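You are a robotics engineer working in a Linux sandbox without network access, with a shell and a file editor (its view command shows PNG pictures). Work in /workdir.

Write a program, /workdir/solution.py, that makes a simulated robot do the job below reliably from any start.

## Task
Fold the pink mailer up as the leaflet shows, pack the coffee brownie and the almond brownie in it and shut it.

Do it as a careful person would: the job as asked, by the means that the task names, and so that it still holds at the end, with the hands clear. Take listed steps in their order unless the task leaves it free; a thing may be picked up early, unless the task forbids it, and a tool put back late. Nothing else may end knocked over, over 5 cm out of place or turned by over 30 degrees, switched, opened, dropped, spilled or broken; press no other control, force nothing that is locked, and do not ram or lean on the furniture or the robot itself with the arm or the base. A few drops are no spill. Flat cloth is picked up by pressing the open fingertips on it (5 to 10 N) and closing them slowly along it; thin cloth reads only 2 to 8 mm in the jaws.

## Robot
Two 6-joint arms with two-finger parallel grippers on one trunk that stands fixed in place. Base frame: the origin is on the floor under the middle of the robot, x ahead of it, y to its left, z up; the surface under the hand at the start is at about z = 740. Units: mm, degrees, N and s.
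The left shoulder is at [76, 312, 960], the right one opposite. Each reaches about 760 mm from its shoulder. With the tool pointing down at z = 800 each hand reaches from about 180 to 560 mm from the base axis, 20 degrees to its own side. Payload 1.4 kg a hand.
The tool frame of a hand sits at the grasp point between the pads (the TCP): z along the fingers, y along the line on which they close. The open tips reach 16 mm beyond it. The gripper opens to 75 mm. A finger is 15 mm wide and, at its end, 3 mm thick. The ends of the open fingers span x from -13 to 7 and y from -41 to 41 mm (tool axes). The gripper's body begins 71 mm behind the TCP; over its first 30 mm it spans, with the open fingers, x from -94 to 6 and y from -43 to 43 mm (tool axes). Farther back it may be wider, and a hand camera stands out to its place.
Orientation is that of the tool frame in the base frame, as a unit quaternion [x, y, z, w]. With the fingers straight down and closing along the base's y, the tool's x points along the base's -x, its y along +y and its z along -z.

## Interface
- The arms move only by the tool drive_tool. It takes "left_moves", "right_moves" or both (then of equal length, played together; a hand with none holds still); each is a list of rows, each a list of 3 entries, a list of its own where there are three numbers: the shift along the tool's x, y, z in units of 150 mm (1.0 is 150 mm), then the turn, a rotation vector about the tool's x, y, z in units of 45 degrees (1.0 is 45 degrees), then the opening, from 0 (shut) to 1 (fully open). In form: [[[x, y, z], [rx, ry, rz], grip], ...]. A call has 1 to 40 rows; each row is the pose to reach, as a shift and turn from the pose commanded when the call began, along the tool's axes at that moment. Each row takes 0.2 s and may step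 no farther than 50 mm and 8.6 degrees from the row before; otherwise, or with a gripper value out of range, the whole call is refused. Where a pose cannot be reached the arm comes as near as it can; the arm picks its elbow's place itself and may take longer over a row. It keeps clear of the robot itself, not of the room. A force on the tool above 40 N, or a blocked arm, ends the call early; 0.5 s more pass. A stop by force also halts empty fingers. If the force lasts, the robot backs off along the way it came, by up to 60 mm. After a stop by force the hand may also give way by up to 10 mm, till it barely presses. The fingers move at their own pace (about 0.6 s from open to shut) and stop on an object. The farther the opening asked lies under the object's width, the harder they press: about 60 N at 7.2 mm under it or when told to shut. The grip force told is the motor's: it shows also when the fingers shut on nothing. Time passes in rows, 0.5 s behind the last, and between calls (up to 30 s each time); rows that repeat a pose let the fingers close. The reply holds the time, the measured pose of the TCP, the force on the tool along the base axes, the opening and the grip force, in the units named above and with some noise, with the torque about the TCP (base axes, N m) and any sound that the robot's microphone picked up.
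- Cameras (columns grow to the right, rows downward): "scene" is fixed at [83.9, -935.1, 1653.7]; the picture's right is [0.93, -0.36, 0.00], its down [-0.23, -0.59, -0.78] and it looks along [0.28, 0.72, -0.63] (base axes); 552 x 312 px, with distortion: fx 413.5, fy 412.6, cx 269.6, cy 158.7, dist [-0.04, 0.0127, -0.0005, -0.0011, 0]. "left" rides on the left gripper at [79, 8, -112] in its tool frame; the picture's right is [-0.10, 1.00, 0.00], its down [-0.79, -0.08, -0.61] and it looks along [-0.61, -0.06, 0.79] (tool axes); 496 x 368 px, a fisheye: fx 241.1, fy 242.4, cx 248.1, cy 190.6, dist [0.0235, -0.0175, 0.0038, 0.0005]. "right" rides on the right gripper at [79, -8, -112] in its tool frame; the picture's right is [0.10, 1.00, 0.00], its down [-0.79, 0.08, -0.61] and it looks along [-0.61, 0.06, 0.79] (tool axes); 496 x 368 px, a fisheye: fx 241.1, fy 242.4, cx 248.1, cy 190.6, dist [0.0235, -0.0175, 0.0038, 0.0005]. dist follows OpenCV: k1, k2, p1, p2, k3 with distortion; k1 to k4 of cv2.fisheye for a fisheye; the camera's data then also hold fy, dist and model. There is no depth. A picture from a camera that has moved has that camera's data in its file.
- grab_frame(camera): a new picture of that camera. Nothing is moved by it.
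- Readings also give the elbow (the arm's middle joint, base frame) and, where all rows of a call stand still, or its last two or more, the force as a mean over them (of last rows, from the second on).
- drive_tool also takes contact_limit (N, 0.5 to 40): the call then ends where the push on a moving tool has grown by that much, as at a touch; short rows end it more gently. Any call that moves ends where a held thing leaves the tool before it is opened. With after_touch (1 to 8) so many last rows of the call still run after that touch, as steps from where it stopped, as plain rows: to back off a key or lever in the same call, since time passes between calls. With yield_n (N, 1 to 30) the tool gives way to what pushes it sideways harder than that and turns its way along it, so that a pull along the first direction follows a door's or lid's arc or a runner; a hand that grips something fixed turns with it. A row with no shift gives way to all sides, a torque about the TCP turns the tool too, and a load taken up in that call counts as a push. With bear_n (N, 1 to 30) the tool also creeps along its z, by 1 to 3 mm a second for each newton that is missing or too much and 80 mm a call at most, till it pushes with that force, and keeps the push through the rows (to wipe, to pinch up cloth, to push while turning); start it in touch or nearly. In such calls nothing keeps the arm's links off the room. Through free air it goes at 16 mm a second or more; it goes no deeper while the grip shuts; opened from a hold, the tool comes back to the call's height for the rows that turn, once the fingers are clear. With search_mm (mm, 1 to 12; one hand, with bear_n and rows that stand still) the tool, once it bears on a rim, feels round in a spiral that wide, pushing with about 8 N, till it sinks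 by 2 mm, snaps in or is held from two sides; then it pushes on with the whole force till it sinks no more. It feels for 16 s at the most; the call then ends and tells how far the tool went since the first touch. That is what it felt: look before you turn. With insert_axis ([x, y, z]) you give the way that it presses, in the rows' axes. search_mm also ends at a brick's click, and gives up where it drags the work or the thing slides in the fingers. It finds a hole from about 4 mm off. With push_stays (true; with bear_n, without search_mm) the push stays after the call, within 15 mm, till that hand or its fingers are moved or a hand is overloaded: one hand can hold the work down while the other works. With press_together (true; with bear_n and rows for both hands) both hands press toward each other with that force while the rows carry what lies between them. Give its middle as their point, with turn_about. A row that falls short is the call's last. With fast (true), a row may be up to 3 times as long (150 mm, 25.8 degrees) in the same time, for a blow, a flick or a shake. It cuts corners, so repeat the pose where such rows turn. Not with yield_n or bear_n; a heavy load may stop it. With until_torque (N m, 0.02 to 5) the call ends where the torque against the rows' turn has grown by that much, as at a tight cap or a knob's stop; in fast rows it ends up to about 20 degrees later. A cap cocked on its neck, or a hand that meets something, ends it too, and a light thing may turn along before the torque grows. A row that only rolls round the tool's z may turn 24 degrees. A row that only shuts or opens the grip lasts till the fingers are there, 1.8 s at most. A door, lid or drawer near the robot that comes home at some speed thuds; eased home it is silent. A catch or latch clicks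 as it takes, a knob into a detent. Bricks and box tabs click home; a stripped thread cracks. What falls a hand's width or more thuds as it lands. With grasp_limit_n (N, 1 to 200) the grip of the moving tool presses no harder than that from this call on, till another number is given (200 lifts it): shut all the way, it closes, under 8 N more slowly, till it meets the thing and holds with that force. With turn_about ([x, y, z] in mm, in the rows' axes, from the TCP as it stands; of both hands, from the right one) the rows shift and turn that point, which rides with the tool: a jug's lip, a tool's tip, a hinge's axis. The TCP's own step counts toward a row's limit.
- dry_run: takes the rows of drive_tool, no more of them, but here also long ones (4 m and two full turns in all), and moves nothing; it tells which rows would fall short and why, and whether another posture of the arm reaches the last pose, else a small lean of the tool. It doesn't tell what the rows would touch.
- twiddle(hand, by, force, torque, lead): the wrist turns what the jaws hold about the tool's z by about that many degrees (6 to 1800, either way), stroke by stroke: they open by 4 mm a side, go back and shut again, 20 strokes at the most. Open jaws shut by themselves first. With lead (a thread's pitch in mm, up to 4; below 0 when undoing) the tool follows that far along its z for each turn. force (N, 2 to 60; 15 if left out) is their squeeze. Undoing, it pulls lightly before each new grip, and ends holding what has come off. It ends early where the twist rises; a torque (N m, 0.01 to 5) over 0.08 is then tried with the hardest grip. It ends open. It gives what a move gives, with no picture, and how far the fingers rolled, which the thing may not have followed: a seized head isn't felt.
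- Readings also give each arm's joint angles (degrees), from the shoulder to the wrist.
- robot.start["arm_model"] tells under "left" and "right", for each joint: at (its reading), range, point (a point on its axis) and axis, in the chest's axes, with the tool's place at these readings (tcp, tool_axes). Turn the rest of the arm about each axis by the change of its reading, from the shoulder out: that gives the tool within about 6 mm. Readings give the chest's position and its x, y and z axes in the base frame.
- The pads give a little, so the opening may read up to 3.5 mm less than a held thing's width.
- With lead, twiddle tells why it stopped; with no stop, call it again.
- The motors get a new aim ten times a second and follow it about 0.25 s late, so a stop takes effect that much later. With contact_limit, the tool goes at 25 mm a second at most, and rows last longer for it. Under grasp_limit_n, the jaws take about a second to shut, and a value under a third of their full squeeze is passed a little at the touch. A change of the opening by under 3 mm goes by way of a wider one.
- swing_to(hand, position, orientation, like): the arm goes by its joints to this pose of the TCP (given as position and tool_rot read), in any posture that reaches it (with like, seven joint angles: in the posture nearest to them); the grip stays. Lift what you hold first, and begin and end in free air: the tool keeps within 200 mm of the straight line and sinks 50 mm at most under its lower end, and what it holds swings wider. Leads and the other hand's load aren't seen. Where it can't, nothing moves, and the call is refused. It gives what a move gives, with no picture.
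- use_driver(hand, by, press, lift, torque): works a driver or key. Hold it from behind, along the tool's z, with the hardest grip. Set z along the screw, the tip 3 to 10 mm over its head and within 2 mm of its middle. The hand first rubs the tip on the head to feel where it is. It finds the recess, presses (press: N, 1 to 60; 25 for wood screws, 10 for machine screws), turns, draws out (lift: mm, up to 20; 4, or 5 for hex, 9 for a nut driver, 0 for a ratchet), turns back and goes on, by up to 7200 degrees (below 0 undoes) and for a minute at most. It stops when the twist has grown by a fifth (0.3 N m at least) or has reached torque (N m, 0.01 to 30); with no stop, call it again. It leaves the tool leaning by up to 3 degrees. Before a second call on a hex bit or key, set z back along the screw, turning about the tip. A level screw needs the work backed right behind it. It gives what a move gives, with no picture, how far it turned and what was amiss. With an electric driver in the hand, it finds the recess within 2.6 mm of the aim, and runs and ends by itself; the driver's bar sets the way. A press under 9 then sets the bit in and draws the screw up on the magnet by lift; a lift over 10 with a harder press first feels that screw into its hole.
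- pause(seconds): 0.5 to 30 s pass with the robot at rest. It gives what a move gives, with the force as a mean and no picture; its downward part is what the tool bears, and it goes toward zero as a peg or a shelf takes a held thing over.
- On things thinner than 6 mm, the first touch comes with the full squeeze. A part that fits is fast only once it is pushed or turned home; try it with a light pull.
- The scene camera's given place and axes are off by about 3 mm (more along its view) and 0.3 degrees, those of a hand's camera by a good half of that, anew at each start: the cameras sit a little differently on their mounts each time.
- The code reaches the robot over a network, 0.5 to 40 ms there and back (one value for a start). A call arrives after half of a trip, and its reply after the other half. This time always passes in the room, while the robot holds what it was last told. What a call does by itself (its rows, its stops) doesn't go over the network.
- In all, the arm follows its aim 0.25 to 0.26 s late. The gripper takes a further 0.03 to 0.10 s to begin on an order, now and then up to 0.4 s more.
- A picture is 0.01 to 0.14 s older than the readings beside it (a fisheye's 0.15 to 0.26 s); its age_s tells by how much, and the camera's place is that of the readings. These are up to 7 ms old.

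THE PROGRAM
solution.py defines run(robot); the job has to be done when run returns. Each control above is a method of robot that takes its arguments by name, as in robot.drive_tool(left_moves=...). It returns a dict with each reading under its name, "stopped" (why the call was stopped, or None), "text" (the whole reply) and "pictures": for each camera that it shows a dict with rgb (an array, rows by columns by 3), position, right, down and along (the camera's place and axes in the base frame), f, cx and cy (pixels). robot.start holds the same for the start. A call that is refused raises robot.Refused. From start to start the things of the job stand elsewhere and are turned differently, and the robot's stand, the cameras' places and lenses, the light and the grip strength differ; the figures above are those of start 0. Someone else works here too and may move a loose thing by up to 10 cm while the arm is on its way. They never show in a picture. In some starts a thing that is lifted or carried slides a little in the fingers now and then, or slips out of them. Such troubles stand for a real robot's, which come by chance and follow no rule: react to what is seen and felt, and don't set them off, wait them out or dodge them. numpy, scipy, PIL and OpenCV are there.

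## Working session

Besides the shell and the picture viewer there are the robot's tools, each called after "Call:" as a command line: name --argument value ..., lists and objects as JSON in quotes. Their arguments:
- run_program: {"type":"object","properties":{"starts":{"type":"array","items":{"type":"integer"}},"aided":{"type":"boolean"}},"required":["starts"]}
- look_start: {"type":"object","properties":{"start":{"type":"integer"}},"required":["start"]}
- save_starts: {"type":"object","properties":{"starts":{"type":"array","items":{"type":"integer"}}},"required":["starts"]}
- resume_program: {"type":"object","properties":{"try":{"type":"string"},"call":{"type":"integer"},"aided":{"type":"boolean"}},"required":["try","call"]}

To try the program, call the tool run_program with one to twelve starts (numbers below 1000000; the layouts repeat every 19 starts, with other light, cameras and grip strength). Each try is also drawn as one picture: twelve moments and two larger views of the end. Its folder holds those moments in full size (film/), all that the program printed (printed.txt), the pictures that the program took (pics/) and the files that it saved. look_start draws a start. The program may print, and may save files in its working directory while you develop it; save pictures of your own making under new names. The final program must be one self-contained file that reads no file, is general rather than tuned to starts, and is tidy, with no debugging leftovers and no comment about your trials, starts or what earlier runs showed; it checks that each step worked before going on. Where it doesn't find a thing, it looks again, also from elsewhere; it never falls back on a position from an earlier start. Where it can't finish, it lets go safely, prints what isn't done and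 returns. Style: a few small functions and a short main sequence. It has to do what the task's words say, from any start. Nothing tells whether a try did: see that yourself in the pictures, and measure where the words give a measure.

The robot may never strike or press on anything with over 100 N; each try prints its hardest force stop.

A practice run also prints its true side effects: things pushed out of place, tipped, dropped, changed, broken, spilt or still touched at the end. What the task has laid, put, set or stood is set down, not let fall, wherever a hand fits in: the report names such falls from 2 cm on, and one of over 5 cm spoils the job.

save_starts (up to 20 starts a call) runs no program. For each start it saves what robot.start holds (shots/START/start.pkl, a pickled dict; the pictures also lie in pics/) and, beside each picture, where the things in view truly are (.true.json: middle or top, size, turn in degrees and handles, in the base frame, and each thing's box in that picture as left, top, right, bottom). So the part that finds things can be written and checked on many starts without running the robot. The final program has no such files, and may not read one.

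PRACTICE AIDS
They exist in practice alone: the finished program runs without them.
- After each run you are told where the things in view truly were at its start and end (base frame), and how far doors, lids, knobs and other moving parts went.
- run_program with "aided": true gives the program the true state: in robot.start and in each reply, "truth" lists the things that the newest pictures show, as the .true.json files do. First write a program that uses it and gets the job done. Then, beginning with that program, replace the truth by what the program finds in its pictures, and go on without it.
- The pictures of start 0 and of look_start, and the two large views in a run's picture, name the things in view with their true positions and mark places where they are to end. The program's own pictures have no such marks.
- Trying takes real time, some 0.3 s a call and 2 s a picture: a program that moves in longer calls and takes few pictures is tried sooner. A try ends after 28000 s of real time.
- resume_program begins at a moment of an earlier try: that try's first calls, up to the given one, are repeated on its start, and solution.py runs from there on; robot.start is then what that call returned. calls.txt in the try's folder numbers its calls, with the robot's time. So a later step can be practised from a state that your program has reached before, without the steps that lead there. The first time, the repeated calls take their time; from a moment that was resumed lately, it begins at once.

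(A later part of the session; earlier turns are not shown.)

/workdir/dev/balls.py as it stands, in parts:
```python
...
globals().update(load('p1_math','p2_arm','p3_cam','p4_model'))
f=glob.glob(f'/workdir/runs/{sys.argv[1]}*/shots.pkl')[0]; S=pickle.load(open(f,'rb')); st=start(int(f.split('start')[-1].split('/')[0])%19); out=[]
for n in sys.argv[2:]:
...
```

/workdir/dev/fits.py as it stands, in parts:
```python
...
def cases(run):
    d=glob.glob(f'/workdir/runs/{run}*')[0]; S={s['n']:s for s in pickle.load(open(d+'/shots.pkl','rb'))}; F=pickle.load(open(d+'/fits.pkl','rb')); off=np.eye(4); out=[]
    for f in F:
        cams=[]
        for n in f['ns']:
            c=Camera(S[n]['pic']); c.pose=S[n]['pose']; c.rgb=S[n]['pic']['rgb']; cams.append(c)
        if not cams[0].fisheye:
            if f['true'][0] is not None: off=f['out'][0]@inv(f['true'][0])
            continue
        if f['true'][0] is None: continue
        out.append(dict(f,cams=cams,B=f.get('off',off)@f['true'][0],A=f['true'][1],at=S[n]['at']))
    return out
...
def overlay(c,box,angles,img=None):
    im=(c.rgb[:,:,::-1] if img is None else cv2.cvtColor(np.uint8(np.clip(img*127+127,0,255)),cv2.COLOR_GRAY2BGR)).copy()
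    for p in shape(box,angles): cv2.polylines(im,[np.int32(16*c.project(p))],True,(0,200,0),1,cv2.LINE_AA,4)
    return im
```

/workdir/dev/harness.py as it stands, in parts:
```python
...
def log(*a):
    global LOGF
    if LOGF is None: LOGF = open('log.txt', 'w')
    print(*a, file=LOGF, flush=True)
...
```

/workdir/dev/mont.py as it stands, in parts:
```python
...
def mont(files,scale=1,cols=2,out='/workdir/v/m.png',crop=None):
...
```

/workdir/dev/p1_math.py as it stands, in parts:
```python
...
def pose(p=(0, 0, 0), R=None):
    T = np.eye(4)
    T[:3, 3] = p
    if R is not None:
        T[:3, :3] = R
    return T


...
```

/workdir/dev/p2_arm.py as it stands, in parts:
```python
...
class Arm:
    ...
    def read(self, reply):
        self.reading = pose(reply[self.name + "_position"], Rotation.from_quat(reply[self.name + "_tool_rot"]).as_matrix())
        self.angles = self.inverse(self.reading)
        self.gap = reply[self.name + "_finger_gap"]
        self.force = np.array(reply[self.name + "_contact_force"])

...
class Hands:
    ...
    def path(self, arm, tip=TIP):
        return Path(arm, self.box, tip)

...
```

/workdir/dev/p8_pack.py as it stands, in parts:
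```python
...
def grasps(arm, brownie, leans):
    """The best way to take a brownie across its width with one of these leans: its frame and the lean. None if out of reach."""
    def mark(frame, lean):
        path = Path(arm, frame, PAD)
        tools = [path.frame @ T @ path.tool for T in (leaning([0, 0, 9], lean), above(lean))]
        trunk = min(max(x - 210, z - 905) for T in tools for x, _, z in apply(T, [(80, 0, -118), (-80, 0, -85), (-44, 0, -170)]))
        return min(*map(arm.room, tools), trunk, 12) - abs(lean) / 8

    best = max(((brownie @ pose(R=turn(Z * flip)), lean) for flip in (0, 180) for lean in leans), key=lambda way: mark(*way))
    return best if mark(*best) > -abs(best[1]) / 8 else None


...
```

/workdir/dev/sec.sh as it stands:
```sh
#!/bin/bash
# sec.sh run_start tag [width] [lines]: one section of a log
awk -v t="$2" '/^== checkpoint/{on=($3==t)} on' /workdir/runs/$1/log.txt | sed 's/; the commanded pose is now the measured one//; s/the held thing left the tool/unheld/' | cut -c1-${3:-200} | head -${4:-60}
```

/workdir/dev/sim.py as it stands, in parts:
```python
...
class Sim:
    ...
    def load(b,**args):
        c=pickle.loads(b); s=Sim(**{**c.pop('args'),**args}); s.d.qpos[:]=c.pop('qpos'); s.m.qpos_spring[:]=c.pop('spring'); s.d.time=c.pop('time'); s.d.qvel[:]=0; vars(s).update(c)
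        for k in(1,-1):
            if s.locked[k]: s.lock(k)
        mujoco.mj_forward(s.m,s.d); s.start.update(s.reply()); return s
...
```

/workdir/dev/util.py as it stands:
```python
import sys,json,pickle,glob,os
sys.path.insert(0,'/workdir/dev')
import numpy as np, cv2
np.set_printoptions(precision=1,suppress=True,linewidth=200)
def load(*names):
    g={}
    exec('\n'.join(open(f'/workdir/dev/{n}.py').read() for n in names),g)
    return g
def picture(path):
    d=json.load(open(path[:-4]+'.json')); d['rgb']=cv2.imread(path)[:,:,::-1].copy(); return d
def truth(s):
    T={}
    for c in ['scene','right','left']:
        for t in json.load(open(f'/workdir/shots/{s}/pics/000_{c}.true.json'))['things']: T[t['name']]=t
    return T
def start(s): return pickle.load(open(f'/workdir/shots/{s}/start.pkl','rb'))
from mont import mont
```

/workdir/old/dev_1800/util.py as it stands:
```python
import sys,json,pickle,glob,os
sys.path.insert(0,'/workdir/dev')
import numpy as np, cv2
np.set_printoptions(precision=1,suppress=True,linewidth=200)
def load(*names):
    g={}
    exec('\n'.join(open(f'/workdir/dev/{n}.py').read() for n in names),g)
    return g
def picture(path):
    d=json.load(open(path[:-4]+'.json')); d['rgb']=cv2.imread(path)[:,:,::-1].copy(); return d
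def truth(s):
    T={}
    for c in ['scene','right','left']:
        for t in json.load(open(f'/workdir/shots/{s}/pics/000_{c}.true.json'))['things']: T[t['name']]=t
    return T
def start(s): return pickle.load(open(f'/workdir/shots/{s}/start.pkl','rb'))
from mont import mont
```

```bash
cd /workdir; for s in 0 1 2 4 6 9 12 13 14 16; do echo -n "$s: "; for b in almond coffee; do grep -o "$b true ([^)]*)" runs/048_start$s/log.txt | cut -d' ' -f3 | uniq | head -4| tr '\n' ' '; echo -n "| "; done; echo; done; cat > /tmp/a.py <<'EOF'
import sys; sys.path.insert(0,'/workdir/dev')
from fits import *
ims=[]
for run,pick in (('048_start14',lambda f:f['ns'][-1]==431),('048_start4',lambda f:'raise_front' in f['at'] and ('inner',1) in f['unsure'])):
  for f in [f for f in cases(run) if pick(f)][-1:]:
        A={**f['angles'],**f['A']}
        for c in f['cams']: ims+=[overlay(c,f['B'],A)[40:300,90:420],overlay(c,*f['out'][:2],c.card)[40:300,90:420]]
mont(ims,1.15,4)
EOF
python3 /tmp/a.py
```

```text
0: (368,-315,750,-88,0) (377,-403,750,-88,0) (380,-451,750,1,0) | (579,377,750,87,0) (388,438,750,-180,0) | 
1: (454,-319,750,-42,0) (383,-446,750,1,0) (468,-6,753,84,0) | (476,356,750,-124,0) (380,444,750,180,0) (459,-2,773,87,0) | 
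2: (557,-247,750,-86,0) (480,-219,750,-90,0) (390,-442,750,0,0) | (480,472,750,-114,0) | 
4: (397,-311,750,-173,0) (387,-435,750,179,0) (325,-411,750,175,0) (460,6,753,-92,0) | (520,332,750,-178,0) (386,450,750,180,0) (487,-13,773,90,0) | 
6: (607,-328,750,-67,0) (554,-409,750,-65,0) (365,-445,750,0,0) | (455,380,750,-159,0) (372,437,750,179,0) | 
9: (431,-300,750,26,0) (380,-447,750,-1,0) | (300,433,750,175,0) (386,443,750,179,0) | 
12: (318,-401,750,97,0) (375,-458,750,180,0) | (323,410,750,-45,0) (372,433,750,-1,0) | 
13: (392,-272,750,-20,0) (387,-441,750,0,0) | (322,466,750,129,0) | 
14: (480,-241,750,124,0) (391,-437,750,-179,0) (471,-3,753,-95,0) | (444,541,750,91,0) (500,-13,773,-95,15) | 
16: (698,-103,750,130,0) (699,-103,750,130,0) (699,-102,750,130,0) (700,-102,750,130,0) | (456,499,750,53,0) | 
```

View /workdir/v/m.png

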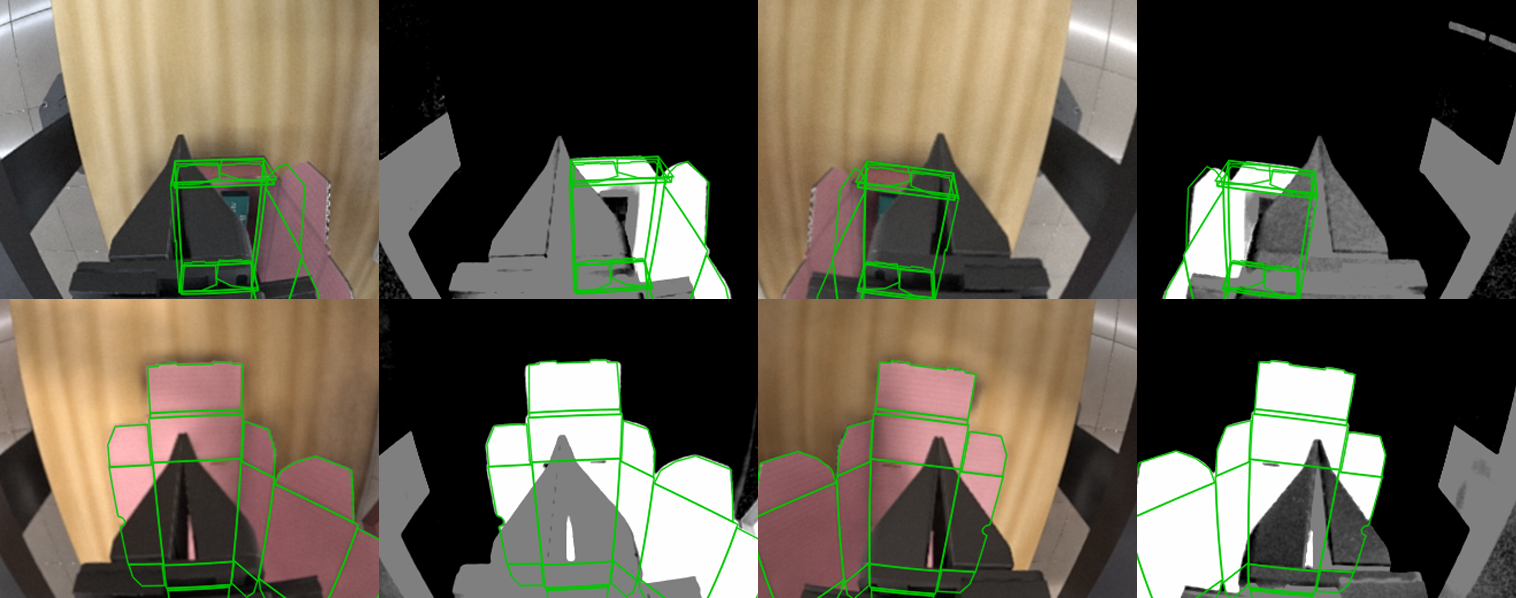

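```bash
cd /workdir
cat > dev/steps.py <<'EOF'
#!/usr/bin/env python3
"""steps.py run: each look after a step with the true[estimated] angles that should have changed, and stops"""
import sys,glob,pickle,re,numpy as np
for d in sorted(glob.glob(f'/workdir/runs/{sys.argv[1]}*'),key=lambda d:int(d.split('start')[1])):
    out=[]
    for f in pickle.load(open(d+'/fits.pkl','rb')):
        u=[n for n in f['unsure'] if len(f['unsure'])<8]
        if u: out.append(' '.join((n if isinstance(n,str) else 'LR'[n[1]>0]+n[0])[:3]+f"={f['true'][1].get(n,np.nan):.0f}".replace('nan','?')+(f"[{f['out'][1][n]:.0f}]" if not abs(f['out'][1][n]-f['true'][1].get(n,999))<5 else '') for n in u))
    print(d.split('start')[1]+':',', '.join(out))
    L=open(d+'/log.txt').read()
    for l in L.split('\n'):
        if ('STOPPED' in l and 'held thing' not in l) or 'leant' in l or 'out of reach' in l or 'FAILED' in l: print('     ',re.sub('; the commanded pose[^@]*','',l.strip())[:150])
EOF
python3 dev/steps.py 048 | grep -v "press_rim\|pack:1"
```

```text
0: bac=?[22], bac=?[45], bac=?[67], Lin=15, Rin=15[7], Rin=25, fro=?[22], fro=?[36], fro=?[76], Lfr=91[85] Lba=66[85], Rfr=90 Rba=82[90], Lou=?[2] Lri=43[77] Lin=28[60], Lou=?[-10] Lri=?[84] Lin=50[60], Lou=?[-2] Lri=?[69] Lin=50[60]
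      #249 t=480.4 ['the left forearm leant on something, up to 14 N'] @ push_back:25<finish_back:1<bend:5
      #250 t=482.8 ['the left forearm leant on something, up to 7 N'] @ push_back:26<finish_back:1<bend:5
      #336 STOPPED stopped in row 24 (left hand): the force on the tool passed its limit at 40 N (the readings are from after the @ push_front:13<bend:5<rai
      FAILED NotDone('the left side wall did not click home') @ raise_side:1413<raise_sides:1419<steps:1568
1: bac=21, bac=?[44], bac=?[63], Lin=15, Rin=19[14], fro=?[17], fro=?[76], Lfr=85 Lba=81, Rfr=90 Rba=80[90], lid=?[90] tuc=?[88]
2: bac=?[21], bac=?[42], bac=52
      #197 STOPPED stopped in row 34 (left hand): the force on the tool passed its limit at 40 N (the readings are from after the @ push_back:20<finish_back
      FAILED NotDone('the mailer could not be slid into place') @ bring:896<bend:1343<raise_back:1380<steps:1568
4: bac=?[8], bac=?[24], bac=?[42], bac=?[63], Lin=15, Rin=15, fro=?[-3], fro=?[13], fro=?[75], Lfr=87 Lba=79[85], Rfr=88 Rba=80[90]
6: bac=?[21], bac=?[39], bac=?[58], Lin=2[10], Rin=14, fro=?[16], fro=?[76], Lfr=89 Lba=78[85], Rfr=90 Rba=80[90], Lou=?[-9] Lri=7[61] Lin=67[60], Lou=?[4] Lri=?[70] Lin=64, Lou=?[-8] Lri=?[60] Lin=63
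      FAILED NotDone('the left side wall did not click home') @ raise_side:1413<raise_sides:1419<steps:1568
9: bac=0, bac=-0
      #119 t=225.9 ["right hand out of reach, approached as far as the arm can: row 10 (row 10: the arm would meet the robot's body; short by 19.0 mm and 0.
      #122 t=228.2 ["right hand out of reach, approached as far as the arm can: row 1 (row 1: the arm would meet the robot's body; short by 13.0 mm and 1.0 
      #125 t=230.4 ["right hand out of reach, approached as far as the arm can: row 1 (row 1: the arm would meet the robot's body; short by 35.0 mm and 3.0 
      #128 t=232.9 ["right hand out of reach, approached as far as the arm can: row 1 (row 1: the arm would meet the robot's body; short by 32.0 mm and 3.0 
      #131 t=235.2 ["right hand out of reach, approached as far as the arm can: row 1 (row 1: the arm would meet the robot's body; short by 32.0 mm and 3.0 
      #171 STOPPED stopped in row 27 (right hand): the arm was blocked (hand on something outside)@ lift:6<loosen_back:2<bend:5
      #184 STOPPED stopped in row 26 (right hand): the arm was blocked (hand on something outside)@ lift:6<loosen_back:2<bend:5
      FAILED NotDone('the mailer could not be slid into place') @ bring:896<bend:1343<begin_back:1372<steps:1568
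12: bac=4, bac=3, bac=19
      #153 STOPPED stopped in row 27 (right hand): the arm was blocked (hand on something outside)@ lift:6<loosen_back:2<bend:5
      #167 STOPPED stopped in row 26 (right hand): the arm was blocked (hand on something outside)@ lift:6<loosen_back:2<bend:5
      #181 STOPPED stopped in row 26 (right hand): the arm was blocked@ lift:6<loosen_back:2<bend:5
      FAILED NotDone('the mailer could not be slid into place') @ bring:896<bend:1343<begin_back:1374<steps:1568
13: 
      FAILED NotDone('the mailer could not be slid into place') @ bring:896<begin_back:1368<steps:1568
14: bac=?[22], bac=?[42], bac=?[63], Lin=15, Rin=15[-17], fro=?[14], fro=?[76], Lfr=91[85] Lba=68[86], Rfr=91 Rba=83[90]
16: 
      FAILED NotDone('the almond brownie could not be moved out of the way') @ clear_away:1212<clear_table:1356<steps:1568
```

```bash
cd /workdir; dev/sec.sh 048_start16 clear_table 150 12; dev/sec.sh 048_start6 clear_table 150 7; dev/sec.sh 048_start2 raise_back 220 9;  dev/sec.sh 048_start0 raise_back 220 9; dev/sec.sh 048_start0 raise_front 200 | grep -A7 "#336" | cut -c1-250; dev/sec.sh 048_start6 raise_front 150 8
```

```text
== checkpoint clear_table call 81 t=147.1
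#85 almond true (698,-103,750,130,0) err [-1. -4. -1.] mark 0.2
#90 slid:  | r tip(434,26,4) off(-2,-26,-14) F(1,1,-3) g0
#94 almond true (699,-103,750,130,0) err [-4.1 -2.7 -1. ] mark 0.18
#98 slid:  | r tip(433,23,4) off(-1,-30,-15) F(1,2,-4) g0
#102 almond true (699,-102,750,130,0) err [ -4.3  -4.2 -12.5] mark 0.18
#107 slid: 
#111 almond true (700,-102,750,130,0) err [ -4.6  -4.6 -14. ] mark 0.18
#116 slid: 
#121 almond true (700,-102,750,130,0) err [ -5.2  -2.8 -14. ] mark 0.18
#125 slid: 
#129 almond true (701,-101,750,130,0) err [ -5.2  -3.4 -14. ] mark 0.18
== checkpoint clear_table call 78 t=145.3
#82 almond true (607,-328,750,-67,0) err [-1.5 -5.   0. ] mark 0.29
#86 almond true (607,-328,750,-67,0) err [1.5 2.  1.5] mark 0.25
#91 gripped:  | r tip(331,147,6) off(0,-2,-5) F(0,0,1) g1
#92 lifted: box=459,5,-90,0 alm=608,-328,750,-67 cof=456,380,750,-159 | r tip(330,152,23) off(-1,2,-1) F(0,0,2) g1
#96 almond true (554,-409,750,-65,0) err [ 0.5 -2.   1. ] mark 0.36
#100 almond true (554,-409,750,-65,0) err [ 2.5 -2.  -0.5] mark 0.36
== checkpoint raise_back call 189 t=367.8
  #197 STOPPED stopped in row 34 (left hand): the force on the tool passed its limit at 40 N (the readings are from after the @ push_back:20<finish_back:1<bend:5
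#204 fit 0.69 0.3s true(308,36,-132) err(1.4,-1.8,-0.0) B=52[49] Lid=1[6]
   SUPERVISED
#209 fit 0.78 1.0s true(308,36,-132) err(1.3,-1.6,0.0) B=52[48] Lid=1[6] Rw=1[5] Lfe=0[4] Lr=0[-6]
#216 slid:  | l tip(-85,-20,4) off(-1,5,3) F(2,2,-7) g0 | r tip(32,206,4) off(45,-32,2) F(-8,6,-12) g0
#223 fit 0.88 0.4s true(387,-2,-96) err(0.5,-1.6,-0.4) Rw=1[7] Lfe=0[5] Lr=0[-10]
#230 slid:  | l tip(-130,-12,3) off(-1,7,3) F(0,-3,-7) g0 | r tip(130,9,4) off(12,-37,2) F(-2,8,-11) g0
#236 fit 0.88 0.4s true(387,-2,-96) err(0.2,-1.7,-0.4) Rw=1[4] Lfe=0[5] Lr=0[-17]
== checkpoint raise_back call 240 t=448.8
#248 back top:  | l tip(-5,-102,-1) off(-5,-2,-3) F(1,0,-18) g30 | r tip(76,26,35) off(6,6,0) F(-3,-7,-9) g0
  #249 t=480.4 ['the left forearm leant on something, up to 14 N'] @ push_back:25<finish_back:1<bend:5
  #250 t=482.8 ['the left forearm leant on something, up to 7 N'] @ push_back:26<finish_back:1<bend:5
#250 back free:  | l tip(13,-96,74) off(12,4,13) F(1,1,-4) g30 | r tip(213,115,101) off(0,1,10) F(-1,0,-2) g0
#256 fit 0.91 0.2s true(388,-1,-87) err(-0.6,-1.0,0.5) 
  #336 STOPPED stopped in row 24 (left hand): the force on the tool passed its limit at 40 N (the readings are from after the @ push_front:13<bend:5<raise_front:4
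#342 fit 0.89 0.4s true(437,-3,-84) err(-0.1,-2.0,0.5) Ri=25[28] Li=16
#349 slid:  | l tip(-129,19,3) off(1,-10,1) F(0,4,-8) g0 | r tip(123,-26,5) off(-2,-10,3) F(-1,-1,-9) g0
#355 fit 0.88 0.2s true(437,-2,-88) err(-1.6,-1.4,0.6) Ri=25 Li=16[21]
#367 front top: box=436,-8,-88,0 | l tip(-15,24,-2) off(-4,-4,-5) F(0,0,-17) g24 | r tip(65,-23,34) off(-2,0,2) F(0,7,-9) g41
#369 front free:  | l tip(-8,33,90) off(4,5,9) F(0,0,-2) g24 | r tip(124,-81,138) off(-4,0,5) F(0,1,-3) g40
#374 fit 0.90 0.3s true(437,-2,-88) err(-0.5,-0.5,0.6) Ri=25 Li=16
== checkpoint raise_front call 209 t=406.1
#215 slid:  | l tip(-128,-21,2) off(-1,-4,1) F(1,-2,-8) g0 | r tip(126,26,4) off(2,-2,3) F(-1,3,-8) g0
#221 fit 0.96 0.1s true(435,1,-92) err(0.5,0.2,0.2) 
#226 squeezed:  | l tip(-167,-16,-1) off(-2,-2,-2) F(0,0,-18) g57
#227 roll 45: box=423,-6,-92,0 | l tip(-168,-15,-3) off(3,-1,-3) F(0,0,-17) g55
#230 opened:  | l tip(-149,-25,39) off(0,1,1) F(0,0,0) g72
#235 fit 0.96 0.3s true(435,1,-92) err(-0.9,-1.4,0.4) Li=2[10]
#239 squeezed:  | r tip(168,-15,1) off(3,-1,0) F(-1,0,-19) g59
```

```bash
cd /workdir; ls; ls dev; wc -l dev/p*.py
```

```text
dev
geo_truth.py
old
pics
runs
shots
sim
solution.py
start0
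v
a_balls.py
a_err.py
a_fric.py
a_grip.py
a_ident.py
a_outl.py
a_views.py
all.py
balls.py
bot0.py
cam.py
chain.py
draw.py
dry.py
e1.py
e10.py
e11.py
e12.py
e13.py
e14.py
e15.py
e16.py
e17.py
e18.py
e19.py
e2.py
e20.py
e21.py
e22.py
e23.py
e24.py
e25.py
e3.py
e4.py
e5.py
e6.py
e7.py
e8.py
e9.py
e_ident.py
e_views.py
f.sh
fits.py
g.sh
geo.py
harness.py
kin.py
last.sh
loc.py
log.sh
mk.py
mont.py
old_p6.txt
old_p7.txt
old_seat.txt
outl0.py
p1_math.py
p2_arm.py
p3_cam.py
p4_model.py
p5_see.py
p6_moves.py
p6z_look.py
p7_fold.py
p8_pack.py
p9_lid.py
p9z_main.py
pics.py
rect0.py
sec.sh
sim.py
spheres.py
steps.py
sub.py
t_arm.py
util.py
   99 dev/p1_math.py
  314 dev/p2_arm.py
   48 dev/p3_cam.py
   80 dev/p4_model.py
  164 dev/p5_see.py
   62 dev/p6_moves.py
  131 dev/p6z_look.py
  211 dev/p7_fold.py
  132 dev/p8_pack.py
   92 dev/p9_lid.py
  113 dev/p9z_main.py
   13 dev/pics.py
 1459 total
```

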